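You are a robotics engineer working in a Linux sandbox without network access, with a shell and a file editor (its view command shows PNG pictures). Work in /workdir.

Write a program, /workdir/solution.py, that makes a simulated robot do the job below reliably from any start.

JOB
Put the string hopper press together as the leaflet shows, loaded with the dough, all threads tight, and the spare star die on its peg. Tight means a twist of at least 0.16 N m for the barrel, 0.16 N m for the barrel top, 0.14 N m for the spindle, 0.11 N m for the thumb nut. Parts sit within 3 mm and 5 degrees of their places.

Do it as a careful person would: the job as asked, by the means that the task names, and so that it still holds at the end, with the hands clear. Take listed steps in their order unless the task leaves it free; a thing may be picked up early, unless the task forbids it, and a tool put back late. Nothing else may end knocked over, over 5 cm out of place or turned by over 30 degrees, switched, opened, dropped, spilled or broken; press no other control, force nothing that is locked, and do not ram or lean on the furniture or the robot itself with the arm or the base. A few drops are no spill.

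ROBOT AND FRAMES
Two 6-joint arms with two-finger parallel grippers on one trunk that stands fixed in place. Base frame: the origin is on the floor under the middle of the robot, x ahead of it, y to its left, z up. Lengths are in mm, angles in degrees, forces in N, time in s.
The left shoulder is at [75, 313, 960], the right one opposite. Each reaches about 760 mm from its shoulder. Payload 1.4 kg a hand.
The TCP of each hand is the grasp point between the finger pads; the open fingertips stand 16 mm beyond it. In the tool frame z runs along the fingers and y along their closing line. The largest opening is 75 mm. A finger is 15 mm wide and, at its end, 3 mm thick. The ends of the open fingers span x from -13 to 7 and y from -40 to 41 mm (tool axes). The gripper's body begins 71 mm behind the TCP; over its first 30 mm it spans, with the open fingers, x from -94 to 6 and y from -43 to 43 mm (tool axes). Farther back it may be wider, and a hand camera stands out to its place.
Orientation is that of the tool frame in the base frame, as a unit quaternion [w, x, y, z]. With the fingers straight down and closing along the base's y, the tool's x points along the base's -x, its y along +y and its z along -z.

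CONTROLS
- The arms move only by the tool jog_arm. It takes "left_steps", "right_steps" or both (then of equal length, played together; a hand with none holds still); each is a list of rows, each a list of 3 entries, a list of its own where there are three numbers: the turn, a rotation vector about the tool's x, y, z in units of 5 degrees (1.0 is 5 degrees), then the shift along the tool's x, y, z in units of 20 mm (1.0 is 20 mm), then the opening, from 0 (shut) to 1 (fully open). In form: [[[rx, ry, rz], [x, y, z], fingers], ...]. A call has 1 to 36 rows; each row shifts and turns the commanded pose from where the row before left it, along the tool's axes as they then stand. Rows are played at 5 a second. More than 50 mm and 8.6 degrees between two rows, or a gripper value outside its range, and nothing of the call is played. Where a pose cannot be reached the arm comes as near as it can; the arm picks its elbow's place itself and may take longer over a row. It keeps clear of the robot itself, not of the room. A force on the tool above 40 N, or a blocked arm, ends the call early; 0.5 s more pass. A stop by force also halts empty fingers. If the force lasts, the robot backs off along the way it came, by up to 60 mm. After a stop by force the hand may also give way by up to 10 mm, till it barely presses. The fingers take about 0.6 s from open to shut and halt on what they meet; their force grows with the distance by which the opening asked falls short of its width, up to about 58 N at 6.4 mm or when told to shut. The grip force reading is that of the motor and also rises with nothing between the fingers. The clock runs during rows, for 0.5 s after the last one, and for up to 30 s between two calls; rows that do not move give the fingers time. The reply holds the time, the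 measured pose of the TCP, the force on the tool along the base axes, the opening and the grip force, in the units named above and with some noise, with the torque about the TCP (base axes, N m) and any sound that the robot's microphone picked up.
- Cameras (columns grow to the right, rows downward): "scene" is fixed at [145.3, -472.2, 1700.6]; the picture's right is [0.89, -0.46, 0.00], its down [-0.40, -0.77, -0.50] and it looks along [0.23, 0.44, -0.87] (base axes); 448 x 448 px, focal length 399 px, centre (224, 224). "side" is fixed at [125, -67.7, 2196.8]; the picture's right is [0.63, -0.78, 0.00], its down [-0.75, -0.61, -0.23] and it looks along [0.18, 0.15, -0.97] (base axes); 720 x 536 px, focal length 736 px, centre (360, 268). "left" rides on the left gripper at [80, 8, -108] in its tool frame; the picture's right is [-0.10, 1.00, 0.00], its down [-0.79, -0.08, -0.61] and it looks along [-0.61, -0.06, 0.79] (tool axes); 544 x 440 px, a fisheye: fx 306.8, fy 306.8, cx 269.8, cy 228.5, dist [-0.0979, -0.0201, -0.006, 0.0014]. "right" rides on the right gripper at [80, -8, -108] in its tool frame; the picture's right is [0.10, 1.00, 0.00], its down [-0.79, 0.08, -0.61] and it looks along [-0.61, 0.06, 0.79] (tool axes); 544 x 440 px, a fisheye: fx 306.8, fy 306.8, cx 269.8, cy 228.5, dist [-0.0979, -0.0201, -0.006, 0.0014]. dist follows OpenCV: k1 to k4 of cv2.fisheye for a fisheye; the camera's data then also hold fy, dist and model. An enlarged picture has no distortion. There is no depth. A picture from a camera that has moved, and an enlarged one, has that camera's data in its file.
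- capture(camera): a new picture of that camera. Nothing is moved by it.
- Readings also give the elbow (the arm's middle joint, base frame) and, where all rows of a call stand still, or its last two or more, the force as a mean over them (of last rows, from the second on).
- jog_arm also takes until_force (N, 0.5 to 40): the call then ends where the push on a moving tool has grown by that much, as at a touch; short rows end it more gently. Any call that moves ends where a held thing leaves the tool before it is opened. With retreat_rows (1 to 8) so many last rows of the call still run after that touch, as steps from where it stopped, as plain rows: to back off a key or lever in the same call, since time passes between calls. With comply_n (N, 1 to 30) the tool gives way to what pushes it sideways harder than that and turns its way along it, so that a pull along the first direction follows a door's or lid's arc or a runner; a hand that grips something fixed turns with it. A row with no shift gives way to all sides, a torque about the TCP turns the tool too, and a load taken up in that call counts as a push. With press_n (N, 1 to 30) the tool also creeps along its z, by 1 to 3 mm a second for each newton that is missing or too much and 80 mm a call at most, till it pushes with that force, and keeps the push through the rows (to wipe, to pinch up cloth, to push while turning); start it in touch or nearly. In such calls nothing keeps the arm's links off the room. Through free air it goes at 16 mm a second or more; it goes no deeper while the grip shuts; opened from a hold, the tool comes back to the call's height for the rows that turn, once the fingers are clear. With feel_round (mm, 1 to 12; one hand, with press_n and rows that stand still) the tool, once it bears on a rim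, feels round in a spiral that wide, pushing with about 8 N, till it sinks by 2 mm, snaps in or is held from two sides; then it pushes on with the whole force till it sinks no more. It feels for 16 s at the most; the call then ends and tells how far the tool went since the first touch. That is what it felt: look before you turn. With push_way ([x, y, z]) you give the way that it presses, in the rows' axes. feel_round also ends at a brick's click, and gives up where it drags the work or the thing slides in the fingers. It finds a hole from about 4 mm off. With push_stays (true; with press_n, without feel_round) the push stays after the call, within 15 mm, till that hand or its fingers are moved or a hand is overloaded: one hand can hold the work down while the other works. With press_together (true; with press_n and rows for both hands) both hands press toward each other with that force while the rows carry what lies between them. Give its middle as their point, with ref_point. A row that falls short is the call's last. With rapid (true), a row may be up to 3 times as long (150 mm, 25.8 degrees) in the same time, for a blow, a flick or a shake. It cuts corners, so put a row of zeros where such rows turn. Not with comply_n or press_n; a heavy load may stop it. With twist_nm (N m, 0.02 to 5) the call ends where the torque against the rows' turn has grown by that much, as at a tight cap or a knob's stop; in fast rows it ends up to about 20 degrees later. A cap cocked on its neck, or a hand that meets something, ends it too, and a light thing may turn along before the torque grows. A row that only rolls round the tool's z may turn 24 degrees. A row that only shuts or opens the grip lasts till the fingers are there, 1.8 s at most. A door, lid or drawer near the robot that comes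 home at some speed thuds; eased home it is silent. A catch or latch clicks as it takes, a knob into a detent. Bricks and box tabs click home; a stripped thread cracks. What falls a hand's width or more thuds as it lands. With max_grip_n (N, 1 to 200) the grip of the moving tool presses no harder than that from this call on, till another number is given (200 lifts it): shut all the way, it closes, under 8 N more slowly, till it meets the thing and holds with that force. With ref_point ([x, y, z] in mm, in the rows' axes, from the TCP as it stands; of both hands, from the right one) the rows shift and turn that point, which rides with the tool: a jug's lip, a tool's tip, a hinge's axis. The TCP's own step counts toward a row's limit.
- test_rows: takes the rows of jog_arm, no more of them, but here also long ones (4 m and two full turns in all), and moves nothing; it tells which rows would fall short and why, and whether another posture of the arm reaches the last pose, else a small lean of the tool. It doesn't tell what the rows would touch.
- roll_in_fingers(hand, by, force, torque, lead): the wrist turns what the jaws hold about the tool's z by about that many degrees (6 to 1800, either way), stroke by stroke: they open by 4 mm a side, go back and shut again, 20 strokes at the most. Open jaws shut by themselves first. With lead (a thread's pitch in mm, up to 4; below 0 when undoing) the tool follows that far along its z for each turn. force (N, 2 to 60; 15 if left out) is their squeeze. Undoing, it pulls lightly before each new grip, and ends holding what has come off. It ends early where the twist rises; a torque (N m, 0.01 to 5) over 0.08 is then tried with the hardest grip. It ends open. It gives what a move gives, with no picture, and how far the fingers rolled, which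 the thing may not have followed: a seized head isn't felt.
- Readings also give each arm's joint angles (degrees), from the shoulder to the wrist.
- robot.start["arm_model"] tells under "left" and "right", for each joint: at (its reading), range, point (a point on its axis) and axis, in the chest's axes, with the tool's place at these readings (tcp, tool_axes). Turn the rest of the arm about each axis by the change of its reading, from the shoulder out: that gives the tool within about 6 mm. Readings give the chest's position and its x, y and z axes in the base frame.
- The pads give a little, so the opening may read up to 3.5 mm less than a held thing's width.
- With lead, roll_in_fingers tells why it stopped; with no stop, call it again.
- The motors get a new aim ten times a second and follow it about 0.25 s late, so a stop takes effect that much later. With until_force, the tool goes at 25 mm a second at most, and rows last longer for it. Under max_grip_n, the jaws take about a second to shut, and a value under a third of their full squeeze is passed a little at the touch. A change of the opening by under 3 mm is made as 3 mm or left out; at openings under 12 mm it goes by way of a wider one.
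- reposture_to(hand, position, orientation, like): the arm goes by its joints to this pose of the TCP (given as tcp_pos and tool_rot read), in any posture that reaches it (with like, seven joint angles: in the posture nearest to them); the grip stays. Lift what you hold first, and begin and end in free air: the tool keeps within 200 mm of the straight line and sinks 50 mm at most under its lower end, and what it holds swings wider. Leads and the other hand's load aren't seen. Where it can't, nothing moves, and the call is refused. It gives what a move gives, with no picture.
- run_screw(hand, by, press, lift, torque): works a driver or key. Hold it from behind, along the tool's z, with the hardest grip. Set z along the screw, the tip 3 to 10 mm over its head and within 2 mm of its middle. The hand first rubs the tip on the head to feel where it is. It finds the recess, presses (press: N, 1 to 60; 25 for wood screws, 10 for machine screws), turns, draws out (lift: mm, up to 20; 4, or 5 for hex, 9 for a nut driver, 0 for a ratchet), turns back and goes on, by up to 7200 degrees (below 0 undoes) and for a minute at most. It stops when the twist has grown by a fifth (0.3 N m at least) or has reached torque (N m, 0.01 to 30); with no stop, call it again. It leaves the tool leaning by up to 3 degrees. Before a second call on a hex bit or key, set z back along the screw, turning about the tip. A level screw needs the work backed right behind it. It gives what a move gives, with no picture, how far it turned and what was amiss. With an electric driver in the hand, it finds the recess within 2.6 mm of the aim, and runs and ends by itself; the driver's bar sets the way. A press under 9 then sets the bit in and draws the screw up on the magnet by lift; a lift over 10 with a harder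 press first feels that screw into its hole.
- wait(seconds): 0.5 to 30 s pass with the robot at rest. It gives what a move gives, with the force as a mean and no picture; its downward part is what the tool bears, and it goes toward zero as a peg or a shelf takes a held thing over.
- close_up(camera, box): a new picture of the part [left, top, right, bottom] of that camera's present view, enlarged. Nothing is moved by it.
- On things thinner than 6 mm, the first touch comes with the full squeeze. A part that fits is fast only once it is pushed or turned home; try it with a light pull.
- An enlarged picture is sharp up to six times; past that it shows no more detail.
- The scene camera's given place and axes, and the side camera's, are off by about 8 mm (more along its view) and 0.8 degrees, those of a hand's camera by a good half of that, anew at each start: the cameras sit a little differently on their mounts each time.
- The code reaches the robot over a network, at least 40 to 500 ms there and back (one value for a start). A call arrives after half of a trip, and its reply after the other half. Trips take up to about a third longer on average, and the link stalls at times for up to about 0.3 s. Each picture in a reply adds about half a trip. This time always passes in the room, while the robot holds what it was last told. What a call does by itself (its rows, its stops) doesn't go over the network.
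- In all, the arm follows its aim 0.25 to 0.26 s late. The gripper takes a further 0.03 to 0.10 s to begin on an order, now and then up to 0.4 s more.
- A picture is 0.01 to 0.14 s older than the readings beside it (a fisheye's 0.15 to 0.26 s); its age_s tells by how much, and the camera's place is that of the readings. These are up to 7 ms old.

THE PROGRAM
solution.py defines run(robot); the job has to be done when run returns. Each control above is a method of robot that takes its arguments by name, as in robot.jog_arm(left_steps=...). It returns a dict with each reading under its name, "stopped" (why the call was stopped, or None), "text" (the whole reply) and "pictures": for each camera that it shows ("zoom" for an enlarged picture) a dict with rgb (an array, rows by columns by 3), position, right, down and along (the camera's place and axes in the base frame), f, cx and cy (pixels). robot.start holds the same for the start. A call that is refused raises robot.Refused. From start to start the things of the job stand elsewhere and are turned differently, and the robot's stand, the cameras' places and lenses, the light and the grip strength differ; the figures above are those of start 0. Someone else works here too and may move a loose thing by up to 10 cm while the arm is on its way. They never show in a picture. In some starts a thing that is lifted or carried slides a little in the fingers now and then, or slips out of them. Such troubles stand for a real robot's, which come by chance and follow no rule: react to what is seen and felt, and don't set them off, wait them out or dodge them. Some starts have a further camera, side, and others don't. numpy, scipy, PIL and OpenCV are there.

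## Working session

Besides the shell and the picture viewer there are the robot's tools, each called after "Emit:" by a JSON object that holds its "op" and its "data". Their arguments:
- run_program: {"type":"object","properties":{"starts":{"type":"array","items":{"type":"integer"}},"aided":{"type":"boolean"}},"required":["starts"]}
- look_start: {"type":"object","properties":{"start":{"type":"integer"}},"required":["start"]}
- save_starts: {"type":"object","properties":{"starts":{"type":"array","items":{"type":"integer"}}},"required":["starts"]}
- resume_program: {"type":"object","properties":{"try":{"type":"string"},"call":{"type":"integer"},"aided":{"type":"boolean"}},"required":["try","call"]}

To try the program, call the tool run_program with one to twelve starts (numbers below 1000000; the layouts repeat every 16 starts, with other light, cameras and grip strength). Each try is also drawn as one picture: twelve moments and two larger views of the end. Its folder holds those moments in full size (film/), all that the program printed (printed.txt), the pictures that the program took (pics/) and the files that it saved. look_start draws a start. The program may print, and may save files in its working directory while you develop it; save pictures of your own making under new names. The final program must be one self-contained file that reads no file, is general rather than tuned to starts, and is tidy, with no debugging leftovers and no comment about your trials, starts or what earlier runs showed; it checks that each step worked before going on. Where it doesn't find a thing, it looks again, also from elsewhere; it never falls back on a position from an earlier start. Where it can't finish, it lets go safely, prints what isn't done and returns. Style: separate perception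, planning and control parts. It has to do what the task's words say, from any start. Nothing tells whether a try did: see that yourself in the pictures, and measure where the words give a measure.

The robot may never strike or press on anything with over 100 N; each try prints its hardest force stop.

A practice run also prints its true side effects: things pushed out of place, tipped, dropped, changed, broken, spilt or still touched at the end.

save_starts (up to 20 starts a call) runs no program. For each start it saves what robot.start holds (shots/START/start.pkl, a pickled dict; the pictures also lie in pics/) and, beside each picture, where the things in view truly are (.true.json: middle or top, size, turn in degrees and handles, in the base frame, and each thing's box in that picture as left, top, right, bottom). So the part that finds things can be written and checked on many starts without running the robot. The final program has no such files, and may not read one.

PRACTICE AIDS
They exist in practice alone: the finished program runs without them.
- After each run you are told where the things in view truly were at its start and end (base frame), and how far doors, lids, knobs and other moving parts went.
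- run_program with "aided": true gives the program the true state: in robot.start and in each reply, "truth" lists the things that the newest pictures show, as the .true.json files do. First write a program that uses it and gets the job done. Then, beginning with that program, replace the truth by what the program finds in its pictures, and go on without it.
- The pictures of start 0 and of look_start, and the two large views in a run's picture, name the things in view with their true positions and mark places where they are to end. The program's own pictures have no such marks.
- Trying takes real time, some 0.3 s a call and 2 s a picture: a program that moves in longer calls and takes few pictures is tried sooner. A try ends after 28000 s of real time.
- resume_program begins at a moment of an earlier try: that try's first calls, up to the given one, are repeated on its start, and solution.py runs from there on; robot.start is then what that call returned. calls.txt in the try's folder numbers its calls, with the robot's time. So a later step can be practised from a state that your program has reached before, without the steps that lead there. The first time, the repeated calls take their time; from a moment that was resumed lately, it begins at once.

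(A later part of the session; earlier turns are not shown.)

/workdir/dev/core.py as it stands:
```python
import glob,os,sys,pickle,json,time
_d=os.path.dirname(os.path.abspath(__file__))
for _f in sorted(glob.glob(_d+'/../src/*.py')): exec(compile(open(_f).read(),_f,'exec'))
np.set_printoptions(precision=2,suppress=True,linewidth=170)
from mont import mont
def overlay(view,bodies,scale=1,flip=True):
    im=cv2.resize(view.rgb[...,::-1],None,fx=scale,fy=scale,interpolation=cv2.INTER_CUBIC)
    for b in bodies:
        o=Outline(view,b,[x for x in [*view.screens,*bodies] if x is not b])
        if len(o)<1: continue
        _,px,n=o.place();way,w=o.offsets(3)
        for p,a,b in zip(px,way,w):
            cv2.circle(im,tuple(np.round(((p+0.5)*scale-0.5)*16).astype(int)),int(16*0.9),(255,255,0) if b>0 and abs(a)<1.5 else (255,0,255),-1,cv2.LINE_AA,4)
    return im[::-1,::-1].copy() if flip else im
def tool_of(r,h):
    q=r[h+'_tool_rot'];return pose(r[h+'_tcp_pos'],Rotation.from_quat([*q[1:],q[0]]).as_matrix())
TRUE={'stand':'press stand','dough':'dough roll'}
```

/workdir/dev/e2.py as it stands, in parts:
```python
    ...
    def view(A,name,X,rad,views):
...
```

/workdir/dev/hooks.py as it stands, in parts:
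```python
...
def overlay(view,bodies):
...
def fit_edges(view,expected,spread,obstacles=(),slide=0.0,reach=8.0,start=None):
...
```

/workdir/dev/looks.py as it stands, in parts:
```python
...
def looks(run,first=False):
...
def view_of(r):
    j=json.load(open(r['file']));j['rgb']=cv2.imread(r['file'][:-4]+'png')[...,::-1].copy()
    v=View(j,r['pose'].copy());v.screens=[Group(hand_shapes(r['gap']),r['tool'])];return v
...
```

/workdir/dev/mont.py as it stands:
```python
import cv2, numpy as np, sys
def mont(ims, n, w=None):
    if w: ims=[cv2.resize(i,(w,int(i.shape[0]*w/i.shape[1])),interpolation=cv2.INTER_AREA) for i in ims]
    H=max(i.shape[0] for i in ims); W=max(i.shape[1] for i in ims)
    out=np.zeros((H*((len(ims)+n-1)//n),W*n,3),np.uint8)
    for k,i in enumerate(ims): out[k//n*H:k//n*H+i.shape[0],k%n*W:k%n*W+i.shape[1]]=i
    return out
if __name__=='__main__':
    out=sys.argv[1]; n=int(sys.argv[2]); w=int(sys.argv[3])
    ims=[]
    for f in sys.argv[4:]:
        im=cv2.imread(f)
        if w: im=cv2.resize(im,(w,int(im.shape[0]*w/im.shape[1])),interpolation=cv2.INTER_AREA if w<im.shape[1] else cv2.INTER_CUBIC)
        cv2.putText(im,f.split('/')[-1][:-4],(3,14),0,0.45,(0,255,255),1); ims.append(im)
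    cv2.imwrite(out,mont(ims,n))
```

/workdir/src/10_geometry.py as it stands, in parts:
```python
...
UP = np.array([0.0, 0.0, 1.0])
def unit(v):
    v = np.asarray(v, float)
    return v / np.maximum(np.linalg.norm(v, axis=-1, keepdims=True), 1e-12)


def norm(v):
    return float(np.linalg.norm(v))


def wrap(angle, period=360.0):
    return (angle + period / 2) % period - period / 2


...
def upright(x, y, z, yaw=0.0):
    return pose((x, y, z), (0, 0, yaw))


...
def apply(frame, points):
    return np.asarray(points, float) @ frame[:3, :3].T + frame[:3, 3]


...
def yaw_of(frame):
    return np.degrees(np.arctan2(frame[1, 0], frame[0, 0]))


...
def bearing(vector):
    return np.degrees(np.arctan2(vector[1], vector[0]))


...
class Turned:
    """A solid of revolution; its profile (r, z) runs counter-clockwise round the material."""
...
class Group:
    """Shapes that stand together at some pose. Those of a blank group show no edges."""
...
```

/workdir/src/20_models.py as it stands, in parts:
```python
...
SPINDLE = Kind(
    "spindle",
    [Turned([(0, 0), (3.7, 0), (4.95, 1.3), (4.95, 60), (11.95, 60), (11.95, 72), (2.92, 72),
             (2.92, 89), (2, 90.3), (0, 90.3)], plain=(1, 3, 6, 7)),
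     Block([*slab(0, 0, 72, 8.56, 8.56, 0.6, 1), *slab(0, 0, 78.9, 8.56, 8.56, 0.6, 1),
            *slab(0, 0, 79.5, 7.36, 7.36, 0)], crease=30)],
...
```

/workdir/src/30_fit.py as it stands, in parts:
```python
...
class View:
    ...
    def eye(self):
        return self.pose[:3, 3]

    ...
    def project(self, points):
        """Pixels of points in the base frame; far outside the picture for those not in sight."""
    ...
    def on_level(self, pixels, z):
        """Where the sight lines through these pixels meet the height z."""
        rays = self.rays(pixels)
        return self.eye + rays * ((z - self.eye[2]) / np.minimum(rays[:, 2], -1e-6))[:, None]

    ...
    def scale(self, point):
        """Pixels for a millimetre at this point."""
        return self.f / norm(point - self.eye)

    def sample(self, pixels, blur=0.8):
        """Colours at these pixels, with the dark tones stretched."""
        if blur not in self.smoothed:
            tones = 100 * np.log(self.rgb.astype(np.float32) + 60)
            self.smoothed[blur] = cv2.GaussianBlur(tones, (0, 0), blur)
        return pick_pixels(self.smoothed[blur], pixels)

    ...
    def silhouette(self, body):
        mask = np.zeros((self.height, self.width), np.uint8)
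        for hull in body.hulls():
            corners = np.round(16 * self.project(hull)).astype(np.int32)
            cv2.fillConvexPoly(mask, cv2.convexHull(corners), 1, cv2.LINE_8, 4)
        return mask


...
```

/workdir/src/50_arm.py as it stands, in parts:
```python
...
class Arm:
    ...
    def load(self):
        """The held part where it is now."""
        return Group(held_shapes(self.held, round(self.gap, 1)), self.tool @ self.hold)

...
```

```bash
cd /workdir/runs/048_start1; awk -F'[][]' '$2>=505 && $2<=562' dev.log | cut -c1-200 | sed 's/ sd .*//; s/ m \[.*//; s/ gap [0-9.]* [0-9.]*//; s/ t[0-9]* / /' | grep -v "settle" ; awk -F'[][]' '$2>=505 && $2<=530' dev.log | grep settle | cut -c1-200 | sed 's/ sd .*//; s/ m \[.*//; s/ gap [0-9.]* [0-9.]*//; s/ t[0-9]* / /'; ls v05[0-5]*|tr '\n' ' '; ls pics | grep png | awk 'NR>60' | head -0
```

```text
[505] r follow<travel tip [317.3   7.8 989.2] lag [-0.06  0.18  1.27 -0.78  0.7   0.41] mv [ 29.98  -0.07 -61.44  55.53  12.84 102.22] f [1.7 1.  1.9]
[506] fit fit_hold sup 0.97 d [ 0.44  0.14 -0.66 -0.31 -0.3  -0.41]
[506] fit fix_hand sup 0.93 d [-2.54  0.34 -0.24 -0.04  0.07  0.16]
[506] WATCH bring cross handle  off [0. 2.] z 267 yaw -72 tilt 1 stand [320.   5.] -88 
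[507] r follow<slide tip [318.1   5.2 979. ] lag [ 0.1  -1.19  1.01 -0.76  0.61  0.69] mv [-0.16 -1.21  4.22 -2.82 -0.14  0.21] f [6.2 6.8 3.4]
[508] fit fit_hold sup 0.98 d [ 0.44  0.11 -0.6  -0.35 -0.28 -0.39]
[508] fit fix_hand sup 0.93 d [0.23 0.05 0.49 0.07 0.01 0.05]
[509] r sink<enter tip [317.    5.6 968. ] lag [-0.01  0.69  0.03 -0.23  0.23  0.06] mv [ 0.01  1.73 -0.04  0.2  -0.23 -0.06] f [-3.5 -3.2 -1.3]
[510] fit fit_hold sup 0.97 d [ 0.54  0.2  -0.83 -0.18 -0.33 -0.4 ]
[510] fit fix_hand sup 0.95 d [ 0.41 -0.6   0.01 -0.02 -0.06 -0.01]
[517] fit fit_hold sup 0.97 d [ 0.53  0.18 -0.74 -0.18 -0.34 -0.4 ]
[517] fit fix_hand sup 0.92 d [ 1.07 -1.02 -0.12 -0.07 -0.09  0.04]
[526] fit fit_hold sup 0.99 d [ 0.44  0.1  -0.59 -0.36 -0.27 -0.37]
[526] fit fix_hand sup 0.95 d [-0.79  0.07 -0.25  0.01  0.11  0.02]
[527] r sink<enter tip [317.8   6.3 962.9] lag [ 0.02  1.3   0.46 -0.5   0.47  0.18] mv [-0.02  1.26 -0.46  0.48 -0.47 -0.18] f [-3.8 -3.4  0.7]
[528] fit fit_hold sup 0.99 d [ 0.44  0.11 -0.63 -0.4  -0.29 -0.34]
[528] fit fix_hand sup 0.95 d [-0.23  0.66 -0.13  0.11  0.05  0.02]
[529] r sink<enter tip [316.6   6.8 966.8] lag [-0.1  -0.89  0.27 -0.26  0.2  -0.09] mv [ 0.1  -0.47 -0.27  0.27 -0.19  0.09] f [3.5 4.6 0.8]
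[535] fit fit_hold sup 0.98 d [ 0.47  0.15 -0.66 -0.31 -0.33 -0.36]
[535] fit fix_hand sup 0.93 d [ 1.21 -0.82  0.07 -0.03 -0.1   0.  ]
[544] fit fit_hold sup 0.98 d [ 0.46  0.16 -0.62 -0.23 -0.28 -0.34]
[544] fit fix_hand sup 0.93 d [-0.73  0.26 -0.01  0.03  0.09  0.  ]
[553] fit fit_hold sup 0.98 d [ 0.49  0.2  -0.7  -0.05 -0.28 -0.35]
[553] fit fix_hand sup 0.94 d [ 0.14 -0.85 -0.2  -0.08 -0.02 -0.01]
[554] r sink<enter tip [317.    5.5 962.9] lag [-0.04  1.43  0.29 -0.33  0.24 -0.08] mv [ 0.04  0.82 -0.29  0.31 -0.23  0.08] f [-4.2 -3.8  0.6]
[555] fit fit_hold sup 0.98 d [ 0.5   0.23 -0.79  0.03 -0.28 -0.35]
[555] fit fix_hand sup 0.94 d [-0.65  0.7  -0.14  0.05  0.07  0.  ]
[556] r sink<enter tip [317.2   4.9 965.2] lag [ 0.08 -1.23  0.3  -0.29  0.19  0.07] mv [-0.08 -0.14 -0.3   0.3  -0.19 -0.07] f [-0.9  0.1 -3. ]
[557] r follow<slide tip [317.3   5.5 967.6] lag [ 0.18 -0.87 -0.34  0.01  0.9   0.42] mv [ 0.33 -0.   -0.6   0.4   0.53  0.4 ] f [ 1.6  1.2 -1.4]
[511] r settle<line_up tip [316.9   5.5 964.5] lag [-0.04 -1.44  0.99 -0.89  0.71  0.22] mv [ 0.04 -1.72  3.28 -2.73  0.25  0.33] f [4.7 4.7 1.2]
[512] r settle<line_up tip [317.8   5.9 966.5] lag [ 0.01 -0.81 -0.06 -0.18  0.87  0.17] mv [-0.05 -0.34  0.06 -0.29  0.01 -0.17] f [-1.8 -0.8 -2.7]
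[513] r settle<line_up tip [317.8   6.  966.7] lag [ 0.   -0.87  0.03 -0.06  0.89  0.16] mv [ 0.01  0.03 -0.09  0.06  0.    0.01] f [ 1.9  2.6 -0.4]
[514] r settle<line_up tip [318.1   5.6 966.9] lag [ 0.07 -1.02  0.05 -0.09  1.07  0.22] mv [-0.07 -0.02 -0.02  0.04 -0.01 -0.07] f [ 0.5 -0.1 -1.7]
[515] r settle<line_up tip [317.7   6.  966.6] lag [-0.08  0.   -0.07  0.07  0.45 -0.08] mv [ 0.08 -0.    0.07 -0.07  0.01  0.08] f [-0.5  0.1 -1.2]
[516] r settle<line_up tip [318.2   5.6 966.6] lag [ 0.01 -0.01 -0.06  0.07  0.8   0.01] mv [-0.09  0.01 -0.01  0.   -0.02 -0.09] f [-0.5  0.1 -1.6]
[518] r settle<line_up tip [317.6   6.3 966.7] lag [0.   0.   0.   0.   0.74 0.  ] mv [0. 0. 0. 0. 0. 0.] f [0.8 0.6 0.5]
[519] r settle<line_up tip [317.6   6.3 966.7] lag [0.   0.   0.   0.   0.89 0.  ] mv [0. 0. 0. 0. 0. 0.] f [1.8 1.2 0.4]
[520] r settle<line_up tip [317.8   5.8 966.5] lag [ 0.03 -0.01 -0.02 -0.04  0.96  0.04] mv [-0.03  0.01  0.02  0.04  0.08 -0.04] f [-1.3 -1.  -1.8]
[521] r settle<line_up tip [317.6   6.  966.6] lag [-0.01 -0.02  0.01 -0.07  1.02 -0.  ] mv [ 0.04  0.01 -0.04  0.03  0.01  0.04] f [-0.4 -0.6 -1.4]
[522] r settle<line_up tip [318.    5.6 966.5] lag [-0.04  0.09 -0.15  0.1   1.03 -0.01] mv [ 0.03 -0.11  0.17 -0.16  0.24  0.  ] f [-2.4 -2.3 -2.2]
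[523] r settle<line_up tip [317.7   5.6 967.7] lag [-0.04 -0.01  0.26 -0.31  0.56 -0.01] mv [ 0.    0.09 -0.41  0.41 -0.07  0.01] f [-3.5 -3.1 -4.2]
[524] r settle<line_up tip [317.7   5.6 967.8] lag [-0.04 -0.01  0.29 -0.34  0.71 -0.01] mv [-0.    0.   -0.03  0.02 -0.    0.  ] f [-4.  -3.3 -3.2]
[525] r settle<line_up tip [318.6   5.8 968.3] lag [ 0.08 -0.13  0.58 -0.43  0.96 -0.02] mv [-0.12  0.12 -0.29  0.09 -0.1   0.  ] f [-2.5 -3.  -2.4]
[530] r settle<line_up tip [316.7   5.5 967.3] lag [ 0.02 -0.79  0.6  -0.63  0.78  0.06] mv [-0.02 -1.46  2.07 -1.61  0.22 -0.06] f [4.  4.9 3. ]
v0502.jpg v0506.jpg v0508.jpg v0510.jpg v0517.jpg v0526.jpg v0528.jpg v0535.jpg v0544.jpg v0553.jpg v0555.jpg 
```

```bash
cd /workdir/runs; python3 - <<'E'
import pickle,numpy as np,glob
def yaw(f): return np.degrees(np.arctan2(f[1,0],f[0,0]))
for r in sorted(glob.glob('0[34]*_start*/looks.pkl')):
    f=open(r,'rb');last=None
    while True:
        try: d=pickle.load(f)
        except Exception: break
        T=d['truth']
        if 'spindle' in d['fitted'] and 'spindle' in T and d['fitted']['spindle'][2,3]<162.3 and 'cross handle' not in d['fitted']:
            e=round(yaw(d['fitted']['spindle'])%90,1);t=(T['spindle']['yaw']-T['press stand']['yaw'])%90
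            h=d['held'] and (round((yaw(d['tool']@d['hold'])-yaw(d['stand']))%90),(T['cross handle']['yaw']-T['press stand']['yaw'])%90)
            if (e,t,h and h[1])!=last and (d['n']<560 or 'start1/' not in r): print(r[:11],d['n'],'est',e,'true',t,'handle est/true',h);last=(e,t,h and h[1])
E
cd 048_start1; ls pics/*.png | tail -n +75 | head -12; python3 /workdir/dev/mont.py /tmp/m.png 3 600 v0506.jpg v0510.jpg v0528.jpg; sed -n 486,494p calls.txt
```

```text
033_start0/ 436 est 0.0 true 4.0 handle est/true None
034_start0/ 435 est 0.0 true 4.0 handle est/true None
034_start0/ 437 est 4.5 true 4.0 handle est/true None
034_start0/ 441 est 3.0 true 4.0 handle est/true None
034_start0/ 474 est 3.0 true 4.0 handle est/true (3, 3.0)
034_start0/ 479 est 3.0 true 4.0 handle est/true (3, 4.0)
039_start11 432 est 81.8 true 37.0 handle est/true None
039_start11 435 est 36.8 true 37.0 handle est/true None
039_start11 438 est 41.3 true 37.0 handle est/true None
039_start11 459 est 41.3 true 37.0 handle est/true (41, 41.0)
039_start11 470 est 41.3 true 37.0 handle est/true (41, 42.0)
048_start1/ 489 est 49.1 true 10.0 handle est/true None
048_start1/ 492 est 8.6 true 10.0 handle est/true None
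048_start1/ 496 est 17.6 true 10.0 handle est/true None
048_start1/ 506 est 17.6 true 10.0 handle est/true (18, 18.0)
048_start4/ 487 est 76.6 true 18.0 handle est/true None
048_start4/ 490 est 21.1 true 18.0 handle est/true None
048_start4/ 493 est 24.1 true 18.0 handle est/true None
048_start4/ 532 est 24.1 true 18.0 handle est/true (24, 24.0)
048_start4/ 563 est 24.1 true 18.0 handle est/true (25, 25.0)
048_start4/ 597 est 24.1 true 18.0 handle est/true (25, 24.0)
048_start4/ 607 est 24.1 true 18.0 handle est/true (25, 25.0)
048_start4/ 622 est 24.1 true 18.0 handle est/true (25, 24.0)
048_start4/ 635 est 24.1 true 19.0 handle est/true (25, 25.0)
048_start4/ 641 est 24.1 true 19.0 handle est/true (24, 24.0)
048_start4/ 654 est 24.1 true 19.0 handle est/true (25, 25.0)
048_start4/ 682 est 24.1 true 19.0 handle est/true (25, 24.0)
pics/1278_zoom.png
pics/128_zoom.png
pics/1293_zoom.png
pics/1295_zoom.png
pics/1309_zoom.png
pics/1324_zoom.png
pics/1334_zoom.png
pics/1349_zoom.png
pics/1360_zoom.png
pics/1362_zoom.png
pics/1376_zoom.png
pics/137_zoom.png
486 1024.4 s jog_arm
487 1026.3 s jog_arm
488 1028.3 s jog_arm
489 1028.6 s close_up
490 1029.2 s close_up
491 1031.1 s jog_arm
492 1031.5 s close_up
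493 1033.8 s jog_arm
494 1039.4 s jog_arm
```

View /tmp/m.png

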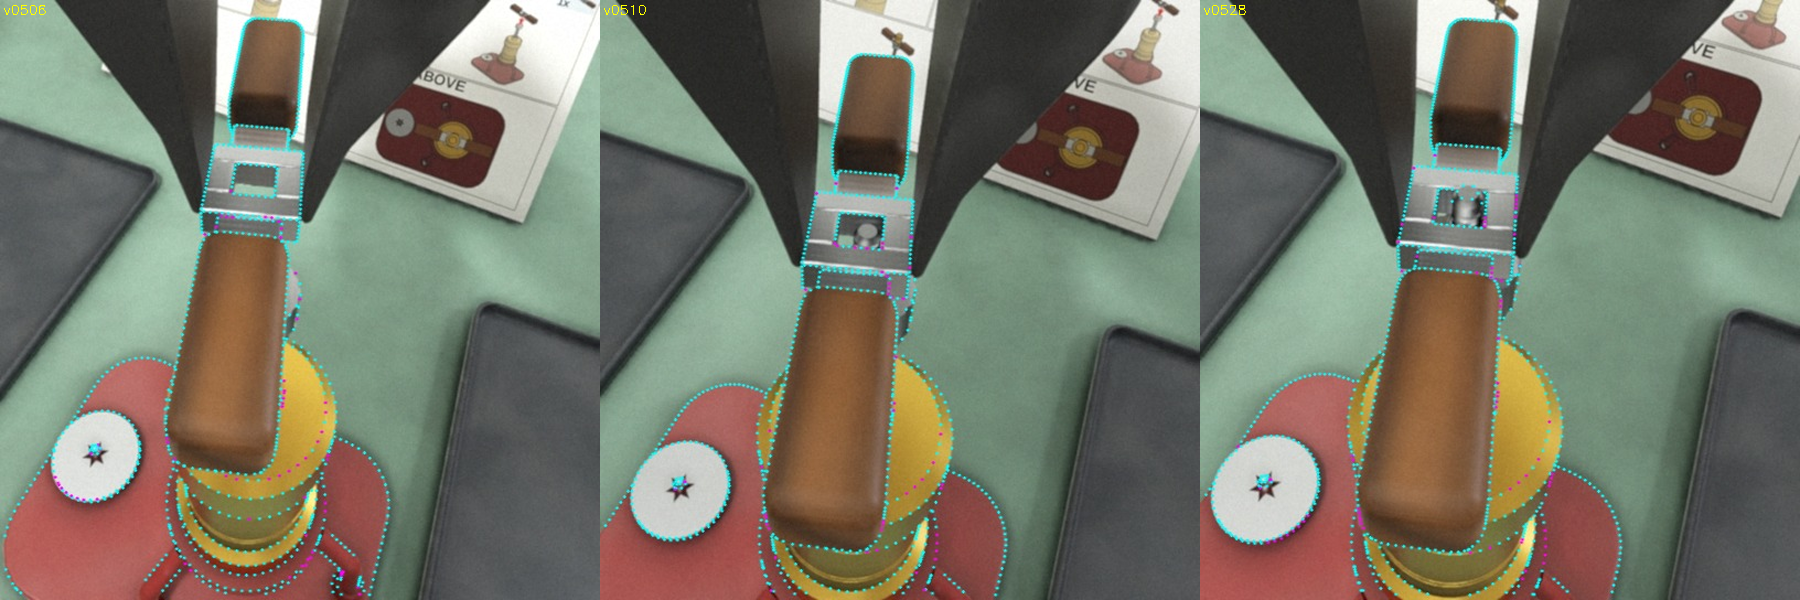

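```bash
cd /workdir/dev; cat looks.py; cat mont.py
```

```text
from core import *
from scipy.spatial import cKDTree
KINDS={k.name:k for k in (STAND,*PARTS)}
def looks(run,first=False):
    run=glob.glob('/workdir/runs/%s*'%run)[0];f=open(run+'/looks.pkl','rb');R={}
    while True:
        try: r=pickle.load(f)
        except EOFError: break
        if not(first and r['n'] in R): R[r['n']]=r
    J=[(p,json.load(open(p))) for p in sorted(glob.glob(run+'/pics/*.json')) if 'true' not in p]
    for r in R.values():
        for p,j in J:
            if np.allclose(j['position'],r['position'],atol=.01) and abs(j['f']-r['f'])<.01 and abs(j['cx']-.5-r['centre'][0])<.01: r['file']=p
    return R
def view_of(r):
    j=json.load(open(r['file']));j['rgb']=cv2.imread(r['file'][:-4]+'png')[...,::-1].copy()
    v=View(j,r['pose'].copy());v.screens=[Group(hand_shapes(r['gap']),r['tool'])];return v
def press_of(r,skip=()):
    return Group([*STAND.shapes,*[Group(KINDS[k].shapes,x) for k,x in r['fitted'].items() if k not in skip]],r['stand'])
def shapefit(make,params,free,items,reaches=(6,4,3,2,2,2),sig=1.5):
    """items: [view, pose, spread(6), obstacles]; make(params,i)->shapes"""
    p0=dict(params);n=len(free);priors=[it[1].copy() for it in items]
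    for reach in reaches:
        N=n+6*len(items);H=np.zeros((N,N));g=np.zeros(N);sup=[]
        for i,k in enumerate(free):H[i,i]+=sig**-2;g[i]+=(p0[k]-params[k])/sig**2
        for vi,(v,P,spread,obst) in enumerate(items):
            body=Group(make(params,vi),P);o=Outline(v,body,[*v.screens,*obst]);sup.append(o.support(1.2))
            pts,px,nr=o.place();way,w=o.offsets(reach)
            grad=np.stack([((v.project(pts+0.05*a)-px)*nr).sum(1) for a in np.eye(3)],1)/0.05
            J=np.zeros((len(pts),N));s=slice(n+6*vi,n+6*vi+6);J[:,s]=np.c_[grad,np.radians(np.cross(pts-body.position,grad))]
            step=max(5/v.scale(body.position),0.5)
            for i,k in enumerate(free):
                Q=dict(params);Q[k]+=1e-4;B=Group(make(Q,vi),P).edges(v.eye,step)[0];d,j=cKDTree(B).query(pts)
                J[:,i]=((B[j]-pts)/1e-4*(d<1e-2)[:,None]*grad).sum(1)
            wt=w/(1+(3*way/reach)**2)**2/1.2**2
            H+=J.T@(J*wt[:,None]);g+=J.T@(way*wt)
            W=np.diag(1/np.square(np.array(spread,float)));H[s,s]+=W;g[s]+=W@difference(priors[vi],P)
        d=np.linalg.solve(H,g);C=np.linalg.inv(H)
        for i,k in enumerate(free):params[k]+=d[i]
        for vi,it in enumerate(items):it[1]=nudged(it[1],d[n+6*vi:n+6*vi+6])
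    print(' '.join(f'{k}={params[k]:.2f}({C[i,i]**.5:.2f})' for i,k in enumerate(free)),'\n  support',np.array(sup))
    ims=[overlay(v,[Group(make(params,i),P),*obst]) for i,(v,P,_,obst) in enumerate(items)]
    cv2.imwrite('/tmp/m.jpg',np.hstack([cv2.resize(im,(544,544)) if im.shape[0]!=544 else im for im in ims[:3]]))
import cv2, numpy as np, sys
def mont(ims, n, w=None):
    if w: ims=[cv2.resize(i,(w,int(i.shape[0]*w/i.shape[1])),interpolation=cv2.INTER_AREA) for i in ims]
    H=max(i.shape[0] for i in ims); W=max(i.shape[1] for i in ims)
    out=np.zeros((H*((len(ims)+n-1)//n),W*n,3),np.uint8)
    for k,i in enumerate(ims): out[k//n*H:k//n*H+i.shape[0],k%n*W:k%n*W+i.shape[1]]=i
    return out
if __name__=='__main__':
    out=sys.argv[1]; n=int(sys.argv[2]); w=int(sys.argv[3])
    ims=[]
    for f in sys.argv[4:]:
        im=cv2.imread(f)
        if w: im=cv2.resize(im,(w,int(im.shape[0]*w/im.shape[1])),interpolation=cv2.INTER_AREA if w<im.shape[1] else cv2.INTER_CUBIC)
        cv2.putText(im,f.split('/')[-1][:-4],(3,14),0,0.45,(0,255,255),1); ims.append(im)
    cv2.imwrite(out,mont(ims,n))
```

```bash
cd /workdir/dev; cat > t13.py <<'E'
from looks import *
ims=[]
for run,ns in (('048_start1/',(490,492)),('048_start4',(488,490)),('039_start11',(433,435))):
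    R=looks(run.rstrip('/') if run!='048_start1/' else '048_start[1]')
    for n in ns:
        r=R[n];v=view_of(r);T=r['truth'];t=T['spindle']['yaw']-T['press stand']['yaw']
        F=r['stand']@upright(0,0,162,t)
        F=fit_edges(v,Group(SPINDLE.shapes[:1],F),(1,1,1,.3,.3,.01),[Group(SPINDLE.shapes[1:],F)]).pose
        c=v.project(apply(F,UP*76))[0];h=int(v.scale(apply(F,UP*76))*15);c=c.round().astype(int)
        def crop(im): return cv2.resize(im[c[1]-h:c[1]+h,c[0]-h:c[0]+h],(300,300),interpolation=cv2.INTER_CUBIC)[::-1,::-1]
        ims.append((crop(v.rgb[...,::-1]),crop(overlay(v,[Group(SPINDLE.shapes,F)],flip=False))))
        print(run,n,'facing',round(wrap(bearing(v.eye-F[:3,3])-yaw_of(F),90)),'elev',round(np.degrees(np.arcsin(unit(v.eye-apply(F,UP*76))[2]))),'px/mm %.1f'%v.scale(apply(F,UP*76)))
cv2.imwrite('/tmp/m.png',mont([a for a,b in ims]+[b for a,b in ims],6))
E
python3 t13.py
```

```text
Traceback (most recent call last):
  File "/workdir/dev/t13.py", line 6, in <module>
    r=R[n];v=view_of(r);T=r['truth'];t=T['spindle']['yaw']-T['press stand']['yaw']
      ~^^^
KeyError: 490
```

View /tmp/m.png

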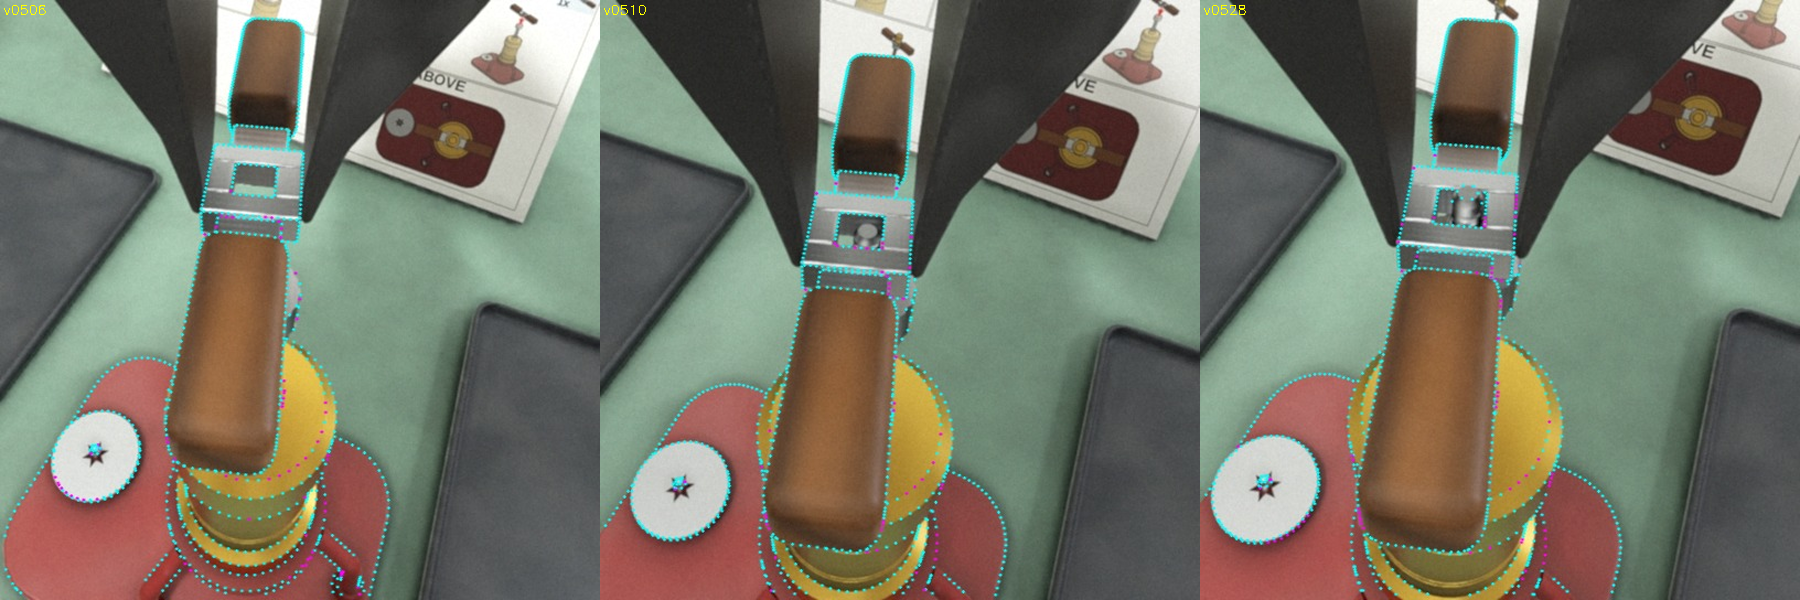

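```bash
cd /workdir/dev; sed -i "s|run=glob.glob('/workdir/runs/%s\*'%run)\[0\]|run=sorted(glob.glob('/workdir/runs/%s*'%run))[0]|" looks.py; sed -i "s|R=looks(.*|R=looks(run.rstrip('/'));print([n for n in R if ns[0]-3<n<ns[1]+3])|" t13.py; python3 t13.py
```

```text
[489, 490, 492]
048_start1/ 490 facing 10 elev 46 px/mm 11.7
048_start1/ 492 facing -4 elev 46 px/mm 10.8
[487, 488, 490]
048_start4 488 facing -19 elev 40 px/mm 11.8
048_start4 490 facing 1 elev 38 px/mm 11.7
[432, 433, 435]
039_start11 433 facing -26 elev 49 px/mm 12.4
039_start11 435 facing -11 elev 48 px/mm 12.4
```

View /tmp/m.png

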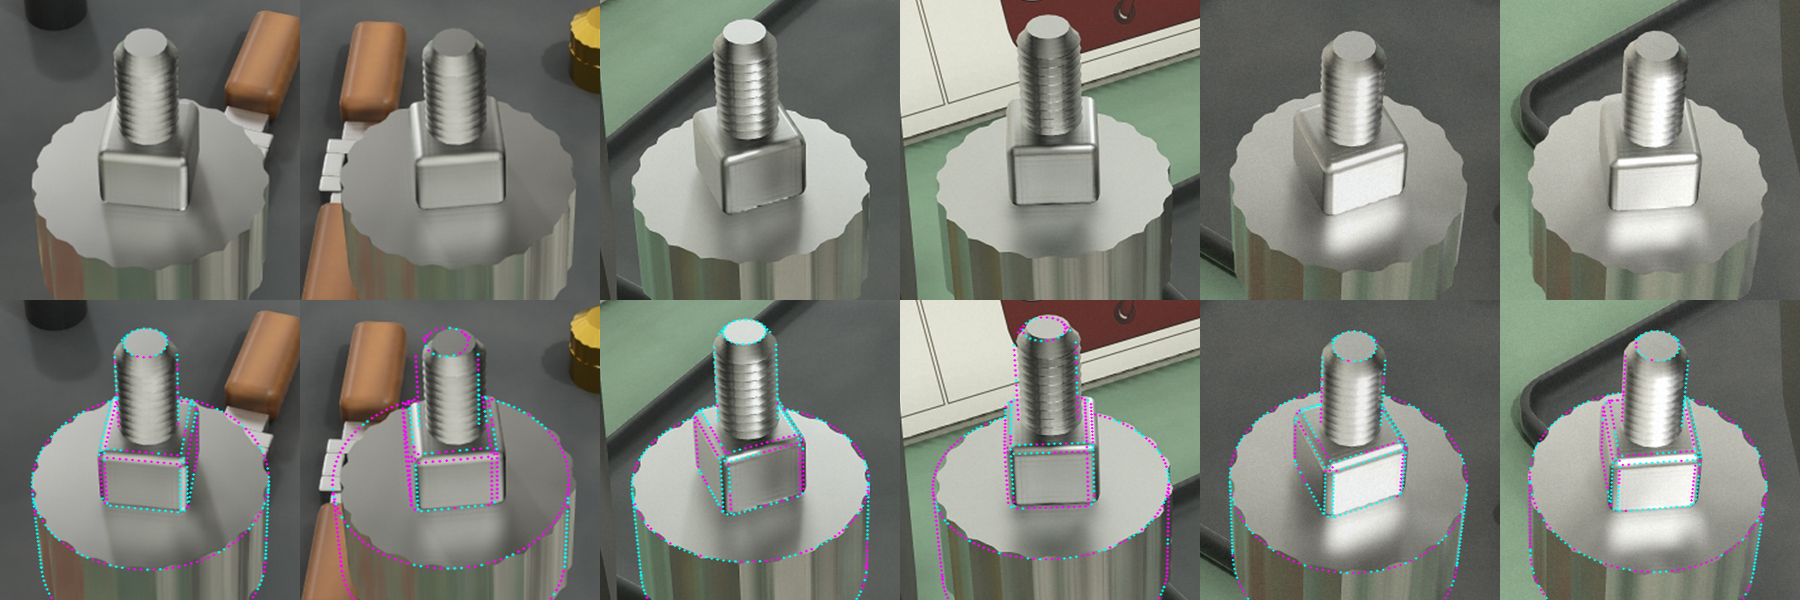

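```bash
cd /workdir/dev; cat > t13.py <<'E'
from looks import *
def read(view,frame):
    frame = fit_edges(view, Group(SPINDLE.shapes[:1], frame), (2, 2, 2, 0.3, 0.3, 0.01), slide=3, reach=10).pose
    block, stud = (view.silhouette(Group([Turned([(0, low), (r, low), (r, high), (0, high)])], frame))
                   for r, low, high in ((6, 71.5, 79), (3.8, 79.5, 95)))
    pixels = np.argwhere(block > stud)[:, ::-1].astype(float)
    slope = np.stack([(view.sample(pixels + step, 1.4) - view.sample(pixels - step, 1.4)).sum(1) for step in np.eye(2)], 1)
    level = frame[2, 3] + 76
    along = view.on_level(pixels + unit(slope[:, ::-1] * (1, -1)), level) - view.on_level(pixels, level)
    angles = np.degrees(np.arctan2(along[:, 1], along[:, 0]))
    weights = np.linalg.norm(slope, axis=1) * (np.abs(wrap(angles - bearing(frame[:3, 3] - view.eye), 180)) > 30)
    yaws = np.arange(0, 90, 0.5)
    scores=np.array([weights @ np.exp(-0.5 * (wrap(angles - yaw, 90) / 2.5) ** 2) for yaw in yaws])
    return yaws[scores.argmax()],scores.max()/np.median(scores)
for run,ns in (('048_start1',(489,490,492)),('048_start4',(487,488,490)),('039_start11',(432,433,435)),('034_start0',(435,436,437,438,439)),('033_start0',(436,437,438))):
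    R=looks(run)
    for n in ns:
        if n not in R or 'file' not in R[n]: continue
        r=R[n];v=view_of(r);T=r['truth'];t=T['spindle']['yaw']-T['press stand']['yaw']
        F=r['stand']@upright(0,0,162,0);y,q=read(v,F)
        print(run,n,'facing',round(wrap(bearing(v.eye-F[:3,3])-yaw_of(F)-t,90)),'px/mm %.1f'%v.scale(apply(F,UP*76)),'err %.1f'%wrap(y-yaw_of(r['stand'])-t,90),'q %.1f'%q)
E
python3 t13.py
```

```text
048_start1 489 facing 10 px/mm 5.4 err 0.6 q 7.2
048_start1 490 facing 10 px/mm 11.6 err 0.1 q 7.5
048_start1 492 facing -4 px/mm 10.8 err -1.9 q 13.4
048_start4 487 facing -19 px/mm 6.4 err 2.7 q 2.1
048_start4 488 facing -19 px/mm 11.8 err 1.7 q 2.2
048_start4 490 facing 1 px/mm 11.7 err -0.3 q 4.7
039_start11 432 facing -26 px/mm 6.0 err 1.5 q 10.0
039_start11 433 facing -26 px/mm 12.3 err 0.5 q 9.3
039_start11 435 facing -12 px/mm 12.5 err -0.0 q 13.5
034_start0 435 facing 44 px/mm 12.8 err -0.1 q 8.9
034_start0 437 facing 6 px/mm 11.2 err 0.4 q 10.0
033_start0 436 facing 44 px/mm 6.6 err 1.4 q 8.5
```

```bash
cd /workdir/runs/048_start1; awk -F'[][]' '$2>=90 && $2<=91 || $2>=103 && $2<=140' dev.log | cut -c1-200 | sed 's/ sd .*//; s/ m \[.*//; s/ t[0-9]* / /; s/lag.*gap/gap/' ; python3 /workdir/dev/mont.py /tmp/m.png 3 500 v0091.jpg $(ls v01[0-3]*.jpg | head -5)
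```

```text
[90] l follow<travel tip [322.  242.6 757.9] gap 68.8 0.1 f [-0.  -0.3  2.3]
[91] fit fix_part sup 0.37 d [-10.24   3.4   -1.2   -0.01   0.02  -0.  ]
[91] TROUBLE take brass die the brass die is not where it was ([312.0, 243.0, 735.0], [734.0, 737.0], -87.0, 0)
[103] l follow<travel tip [305.9 241.7 762.3] gap 68.8 0.1 f [1.9 1.  1.7]
[104] fit fix_part sup 0.77 d [-2.04  1.49  0.27  0.15  0.22  0.  ]
[105] l settle<take tip [306.2 243.1 762. ] gap 68.8 0.0 f [-0.1  1.3  0.2]
[106] l follow<slide tip [305.5 243.8 736.4] gap 68.8 0.0 f [ 0.6 -1.   2.4]
[107] l settle<take tip [306.3 243.4 736. ] gap 68.8 0.1 f [-2.2  0.4  1.1]
[108] l settle<take tip [305.3 244.2 736.1] gap 68.8 0.0 f [-0.1 -0.2 -1.3]
[109] l settle<take tip [306.1 244.6 736.1] gap 68.8 0.0 f [ 1.  -1.2 -2.3]
[110] l settle<take tip [306.2 244.2 736.2] gap 68.8 0.1 f [ 1.1 -0.3 -2.2]
[111] l settle<take tip [307.4 244.7 737.7] gap 68.8 0.0 f [ 0.7 -1.  -2.4]
[112] fit fix_part sup 0.72 d [ 0.54  0.3  -0.37  0.13 -0.06 -0.  ]
[113] l set_gap<grip tip [308.8 244.5 739.4] gap 37.7 0.0 f [ 1.8 -1.  -2.4]
[113] TROUBLE take brass die the fingers did not close on the brass die ([311.0, 248.0, 735.0], [734.0, 737.0], -93.0, 0)
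[114] l relax<step_back tip [308.7 244.  739.3] gap 37.7 0.0 f [-0.3  0.3  0.7]
[115] l set_gap<step_back tip [308.6 243.8 739.3] gap 47.7 0.0 f [-0.4  0.   0.9]
[116] l follow<slide tip [308.6 243.8 768.4] gap 47.7 0.1 f [ 0.6 -0.6 -3. ]
[116] WATCH step_back None  None 
[117] l follow<travel tip [306.2 245.2 762.8] gap 68.8 0.0 f [-4.8 -0.5  1.4]
[118] fit fix_part sup 0.77 d [-1.73  4.35  0.26  0.22  0.29  0.  ]
[119] l settle<take tip [305.7 247.  763. ] gap 68.8 0.0 f [ 0.4  0.5 -0.5]
[120] l follow<slide tip [304.1 250.4 735.8] gap 68.8 0.1 f [ 0.1 -0.9  2.5]
[121] l settle<take tip [304.2 249.7 736. ] gap 68.8 0.0 f [ 0.3 -0.1 -0.9]
[122] l settle<take tip [304.9 249.9 736.1] gap 68.8 0.0 f [ 1.2 -0.8 -1.6]
[123] l settle<take tip [305.3 249.8 736.6] gap 68.8 0.1 f [ 1.  -0.6 -2.3]
[124] fit fix_part sup 0.72 d [ 0.63  0.2  -0.34  0.14 -0.08 -0.  ]
[125] l set_gap<grip tip [306.8 248.6 737.8] gap 45.1 16.0 f [ 1.5 -0.5 -0.8]
[126] TEXT jog_arm stopped in row 3 (left hand): the held thing left the tool; the commanded pose is now the measured one ['stopped in row 3 (left hand): the held thing left the tool; the commanded po
[126] l follow<slide tip [305.6 249.2 750.5] gap 38.5 0.0 f [-0.6  0.2  0.1]
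[127] l send<follow tip [305.5 249.2 750.5] gap 38.5 0.2 f [0.5 0.7 0.8]
[127] TROUBLE take brass die a move was stopped: stopped in row 3 (left hand): the held thing left the tool; the commanded pose is now the measured one ([310.0, 245.0, 735.0], [734.0, 737.0], -92.0, 0
[128] l relax<step_back tip [305.6 249.2 750.5] gap 38.5 0.0 f [0.3 1.1 0.3]
[129] l set_gap<step_back tip [305.6 249.3 750.5] gap 48.5 0.1 f [-0.1  0.   0.1]
[130] l follow<slide tip [305.1 249.3 779.2] gap 48.5 0.1 f [ 0.8 -0.5 -3.4]
[130] WATCH step_back None  None 
[131] l follow<travel tip [448.  291.2 960.1] gap 48.5 0.1 f [-8.4 -0.5 -3.4]
[132] CLAIMS spindle 0.54(1) piston 0.80(3) thumb nut 0.88(3) brass die 0.23(538) barrel 0.60(3) dough 0.68(3) barrel top 0.75(2) cross handle 0.73(2)
[133] l follow<travel tip [448.2 221.8 960. ] gap 48.5 0.1 f [-9.3  2.7 -4.1]
[134] CLAIMS spindle 0.54(1) piston 0.80(3) thumb nut 0.88(3) brass die 0.23(538) cross handle 0.73(2) barrel 0.60(3) dough 0.73(3) barrel top 0.73(3)
[135] l follow<travel tip [484.  357.6 958.1] gap 48.5 0.0 f [-8.5 -1.9 -3. ]
[136] CLAIMS spindle 0.54(1) thumb nut 0.88(3) brass die 0.50(1) barrel 0.60(3) dough 0.87(2) piston 0.80(3) barrel top 0.76(1) cross handle 0.73(2)
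[136] WATCH locate brass die  off [-10. 240.] z 14 yaw -5 tilt 0 stand [320.   5.] -87 
[137] l follow<travel tip [306.8 246.2 760.3] gap 69.2 0.0 f [0.8 0.9 2.6]
[138] fit fix_part sup 0.92 d [-1.58  2.32  0.38  0.15  0.03 -0.  ]
[139] l follow<slide tip [306.1 247.3 733.8] gap 69.2 0.0 f [-0.1  0.3  2.7]
[140] fit fix_part sup 0.95 d [0.22 0.29 0.26 0.19 0.03 0.  ]
```

View /tmp/m.png

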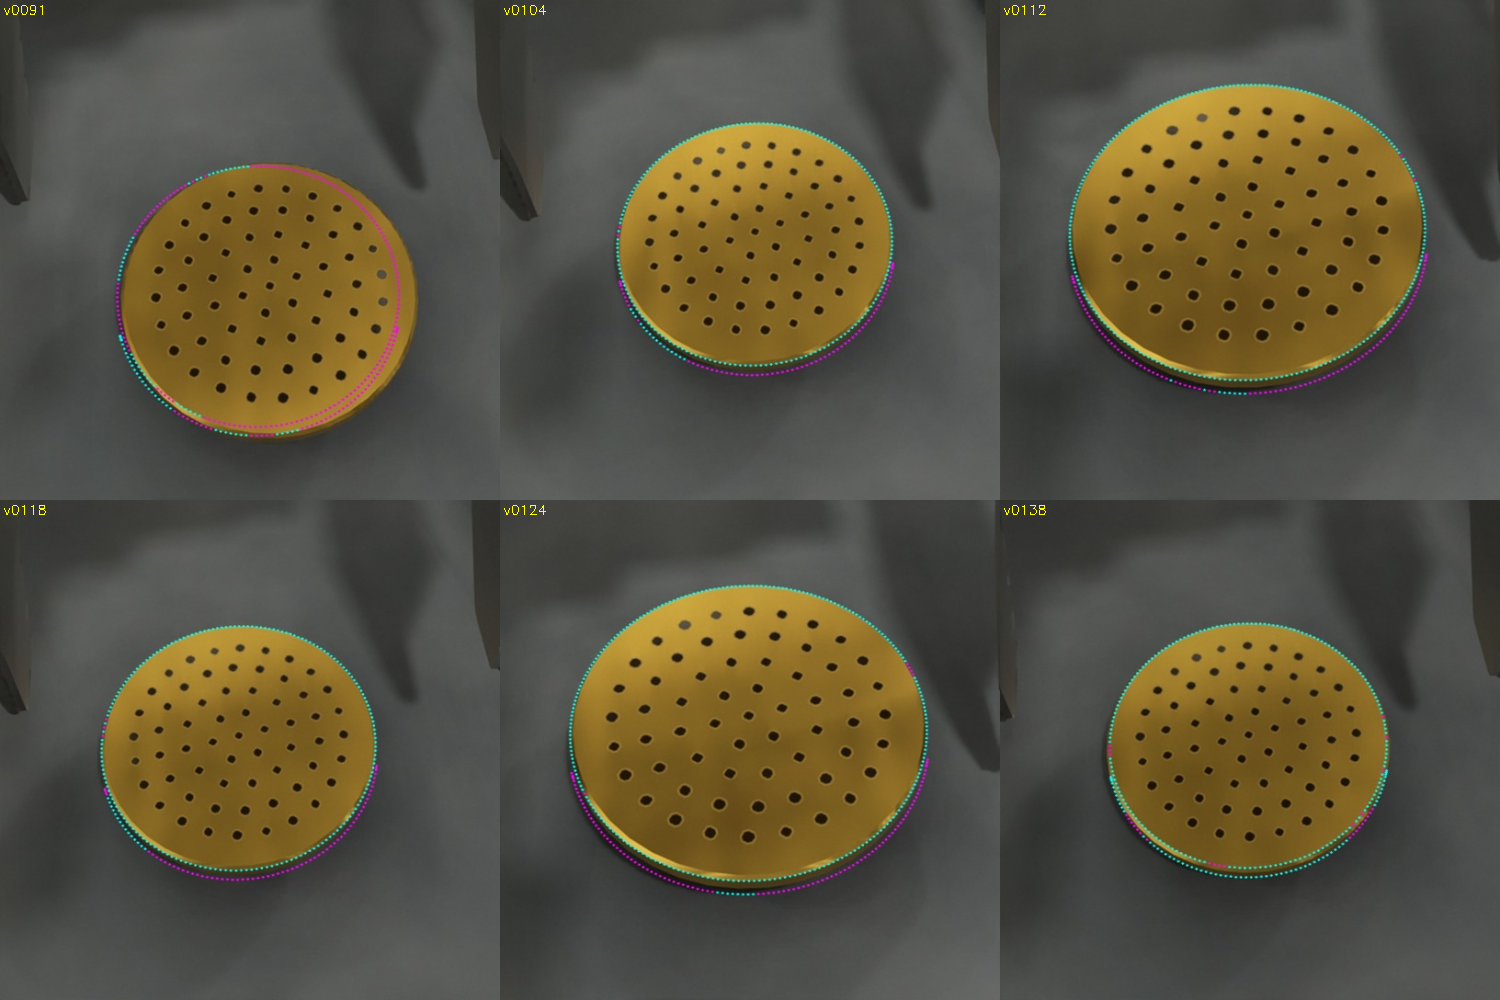

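```bash
cd /workdir/runs; awk -F'[][]' '$2>=106 && $2<=113' 048_start1/dev.log | cut -c1-170 | sed 's/ sd .*//; s/ m \[.*//; s/ t[0-9]* / /; s/gap.*//'; echo; grep "TROUBLE\|TEXT" 048_start4/dev.log | cut -c1-150;  echo; grep "TROUBLE\|TEXT\|WATCH" 048_start10/dev.log | tail -22 | cut -c1-150 | grep -v step_back; tail -12 048_start10/dev.log | cut -c1-200
```

```text
[106] l follow<slide tip [305.5 243.8 736.4] lag [-0.36  0.54  0.21  0.07 -0.27 -0.57] mv [-0.34  4.28  1.44 -5.87 -0.32 -0.35] 
[107] l settle<take tip [306.3 243.4 736. ] lag [-0.16 -0.06 -0.02 -0.24  0.45 -0.05] mv [ 0.16  0.06  0.02 -0.27  0.25  0.05] 
[108] l settle<take tip [305.3 244.2 736.1] lag [-0.08 -0.8  -0.03  0.32  0.67 -0.09] mv [-0.08 -0.    0.02  0.23  0.09  0.04] 
[109] l settle<take tip [306.1 244.6 736.1] lag [-0.04 -1.05  0.04  0.05  0.59 -0.05] mv [-0.04  0.02 -0.07 -0.05  0.13 -0.04] 
[110] l settle<take tip [306.2 244.2 736.2] lag [-0.06 -1.14 -0.07  0.2   0.1  -0.07] mv [ 0.02 -0.08  0.11 -0.15 -0.1   0.02] 
[111] l settle<take tip [307.4 244.7 737.7] lag [-0.04 -1.15 -0.    0.3   0.27 -0.05] mv [-0.02 -0.3  -0.07  0.16  0.25 -0.02] 
[112] fit fix_part sup 0.72 d [ 0.54  0.3  -0.37  0.13 -0.06 -0.  ]
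[113] l set_
[113] TROUBLE take brass die the fingers did not close on the brass die ([311.0, 248.0, 735.0], [734.0, 737.0], -93.0, 0)

[60] TROUBLE take star die the star die is not where it was ([366.0, 456.0, 735.0], [734.0, 737.0], -89.0, 0)
[67] TROUBLE take star die the star die is not where it was ([366.0, 456.0, 735.0], [734.0, 737.0], -89.0, 0)
[97] TROUBLE take brass die the brass die is not where it was ([367.0, 351.0, 735.0], [734.0, 737.0], -89.0, 0)
[685] TROUBLE put_in cross handle the cross handle does not go in ([382.0, 158.0, 968.0], [956.0, 980.0], -27.0, 4)
[685] TROUBLE place cross handle the cross handle does not go in ([382.0, 158.0, 968.0], [956.0, 980.0], -27.0, 4)
[895] TEXT jog_arm stopped in row 3 (left hand): the held thing left the tool; the commanded pose is now the measured one ['stopped in row 3 (left han
[896] TROUBLE screw_home thumb nut the fingers did not close on the thumb nut ([384.0, 158.0, 974.0], [962.0, 986.0], 101.0, 0)

[394] WATCH tighten barrel top est z 142.2 off [-0. -0.] z 142 yaw -126 tilt 0 stand [397. -44.] -146 True
[397] WATCH confirm barrel top est z 142.0 off [-0. -0.] z 142 yaw -126 tilt 0 stand [397. -44.] -146 
[398] WATCH screw_home barrel top est z 142.0 off [-0. -0.] z 142 yaw -126 tilt 0 stand [397. -44.] -146 
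[398] WATCH fit barrel top est z 142.0 off [-0. -0.] z 142 yaw -126 tilt 0 stand [397. -44.] -146 
[412] WATCH take spindle  off [ 160. -301.] z 34 yaw 59 tilt 1 stand [397. -44.] -146 
[414] WATCH bring spindle  off [ 2. -3.] z 190 yaw 167 tilt 1 stand [397. -44.] -146 
[429] WATCH put_in spindle  off [-0. -0.] z 174 yaw 168 tilt 0 stand [397. -44.] -146 
[431] WATCH start_thread spindle  off [-0. -0.] z 172 yaw 18 tilt 0 stand [397. -44.] -146 172.75
[433] WATCH place spindle est z 172.8 off [-0. -0.] z 172 yaw 18 tilt 0 stand [397. -44.] -146 
[433] TROUBLE screw_home spindle a pose is out of reach ([397.0, -44.0, 938.0], [892.0, 983.0], -128.0, 0)
[435] TROUBLE screw_home spindle a pose is out of reach ([397.0, -44.0, 938.0], [892.0, 983.0], -128.0, 0)
[437] TROUBLE screw_home spindle a pose is out of reach ([397.0, -44.0, 938.0], [892.0, 983.0], -128.0, 0)
[439] TROUBLE screw_home spindle a pose is out of reach ([397.0, -44.0, 938.0], [892.0, 983.0], -128.0, 0)
[441] TROUBLE screw_home spindle a pose is out of reach ([397.0, -44.0, 938.0], [892.0, 983.0], -128.0, 0)
[443] TROUBLE screw_home spindle a pose is out of reach ([397.0, -44.0, 938.0], [892.0, 983.0], -128.0, 0)
[443] TROUBLE fit spindle a pose is out of reach ([397.0, -44.0, 938.0], [892.0, 983.0], -128.0, 0)
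[441] WATCH step_back None  None 
[441] TROUBLE screw_home spindle a pose is out of reach ([397.0, -44.0, 938.0], [892.0, 983.0], -128.0, 0)
[442] r relax<step_back t763 tip [398.3 -47.7 988.9] lag [ 0.01  0.15  0.11 -0.4  -0.12  0.04] mv [-0.01 -0.15 -0.11 -0.22  0.12 -0.04] gap 45.6 0.0 f [-2.8 -2.3 -2.7] m [-0.02, 0.01, 0.01]
[443] r set_gap<step_back t765 tip [398.5 -48.  988.9] lag [ 0.06  0.16  0.1  -0.39 -0.11  0.09] mv [-0.05 -0.01  0.01 -0.01 -0.01 -0.05] gap 55.4 0.0 f [-5.2 -3.1 -3.8] m [0.0, 0.0, -0.02]
[443] WATCH step_back None  None 
[443] TROUBLE screw_home spindle a pose is out of reach ([397.0, -44.0, 938.0], [892.0, 983.0], -128.0, 0)
[443] TROUBLE fit spindle a pose is out of reach ([397.0, -44.0, 938.0], [892.0, 983.0], -128.0, 0)
[444] r relax<step_back t766 tip [399.1 -47.8 990.5] lag [ 0.07 -0.04  0.44 -0.58  0.11 -0.08] mv [-0.07  0.04 -0.44  0.19 -0.11  0.08] gap 45.6 0.0 f [-4.2 -2.8 -3.2] m [-0.04, 0.0, -0.02]
[445] r set_gap<step_back t768 tip [399.2 -47.6 990.5] lag [ 0.01 -0.01  0.38 -0.51  0.01 -0.13] mv [ 0.06 -0.04  0.05 -0.07  0.11  0.05] gap 55.4 0.1 f [-3.6 -2.4 -2.6] m [0.05, -0.01, -0.03]
[445] WATCH step_back None  None 
[446] r follow<travel t772 tip [ 304.7 -415.7  946.4] lag [ 0.19 -0.92  1.16 -0.93 -0.07  0.01] mv [-59.18 -33.7   52.89 -25.65  -7.81 -87.6 ] gap 55.4 0.1 f [ 5.1 -1.6  2.6] m [-0.01, 0.08, -0.05]
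[446] calls 446 real 873s
```

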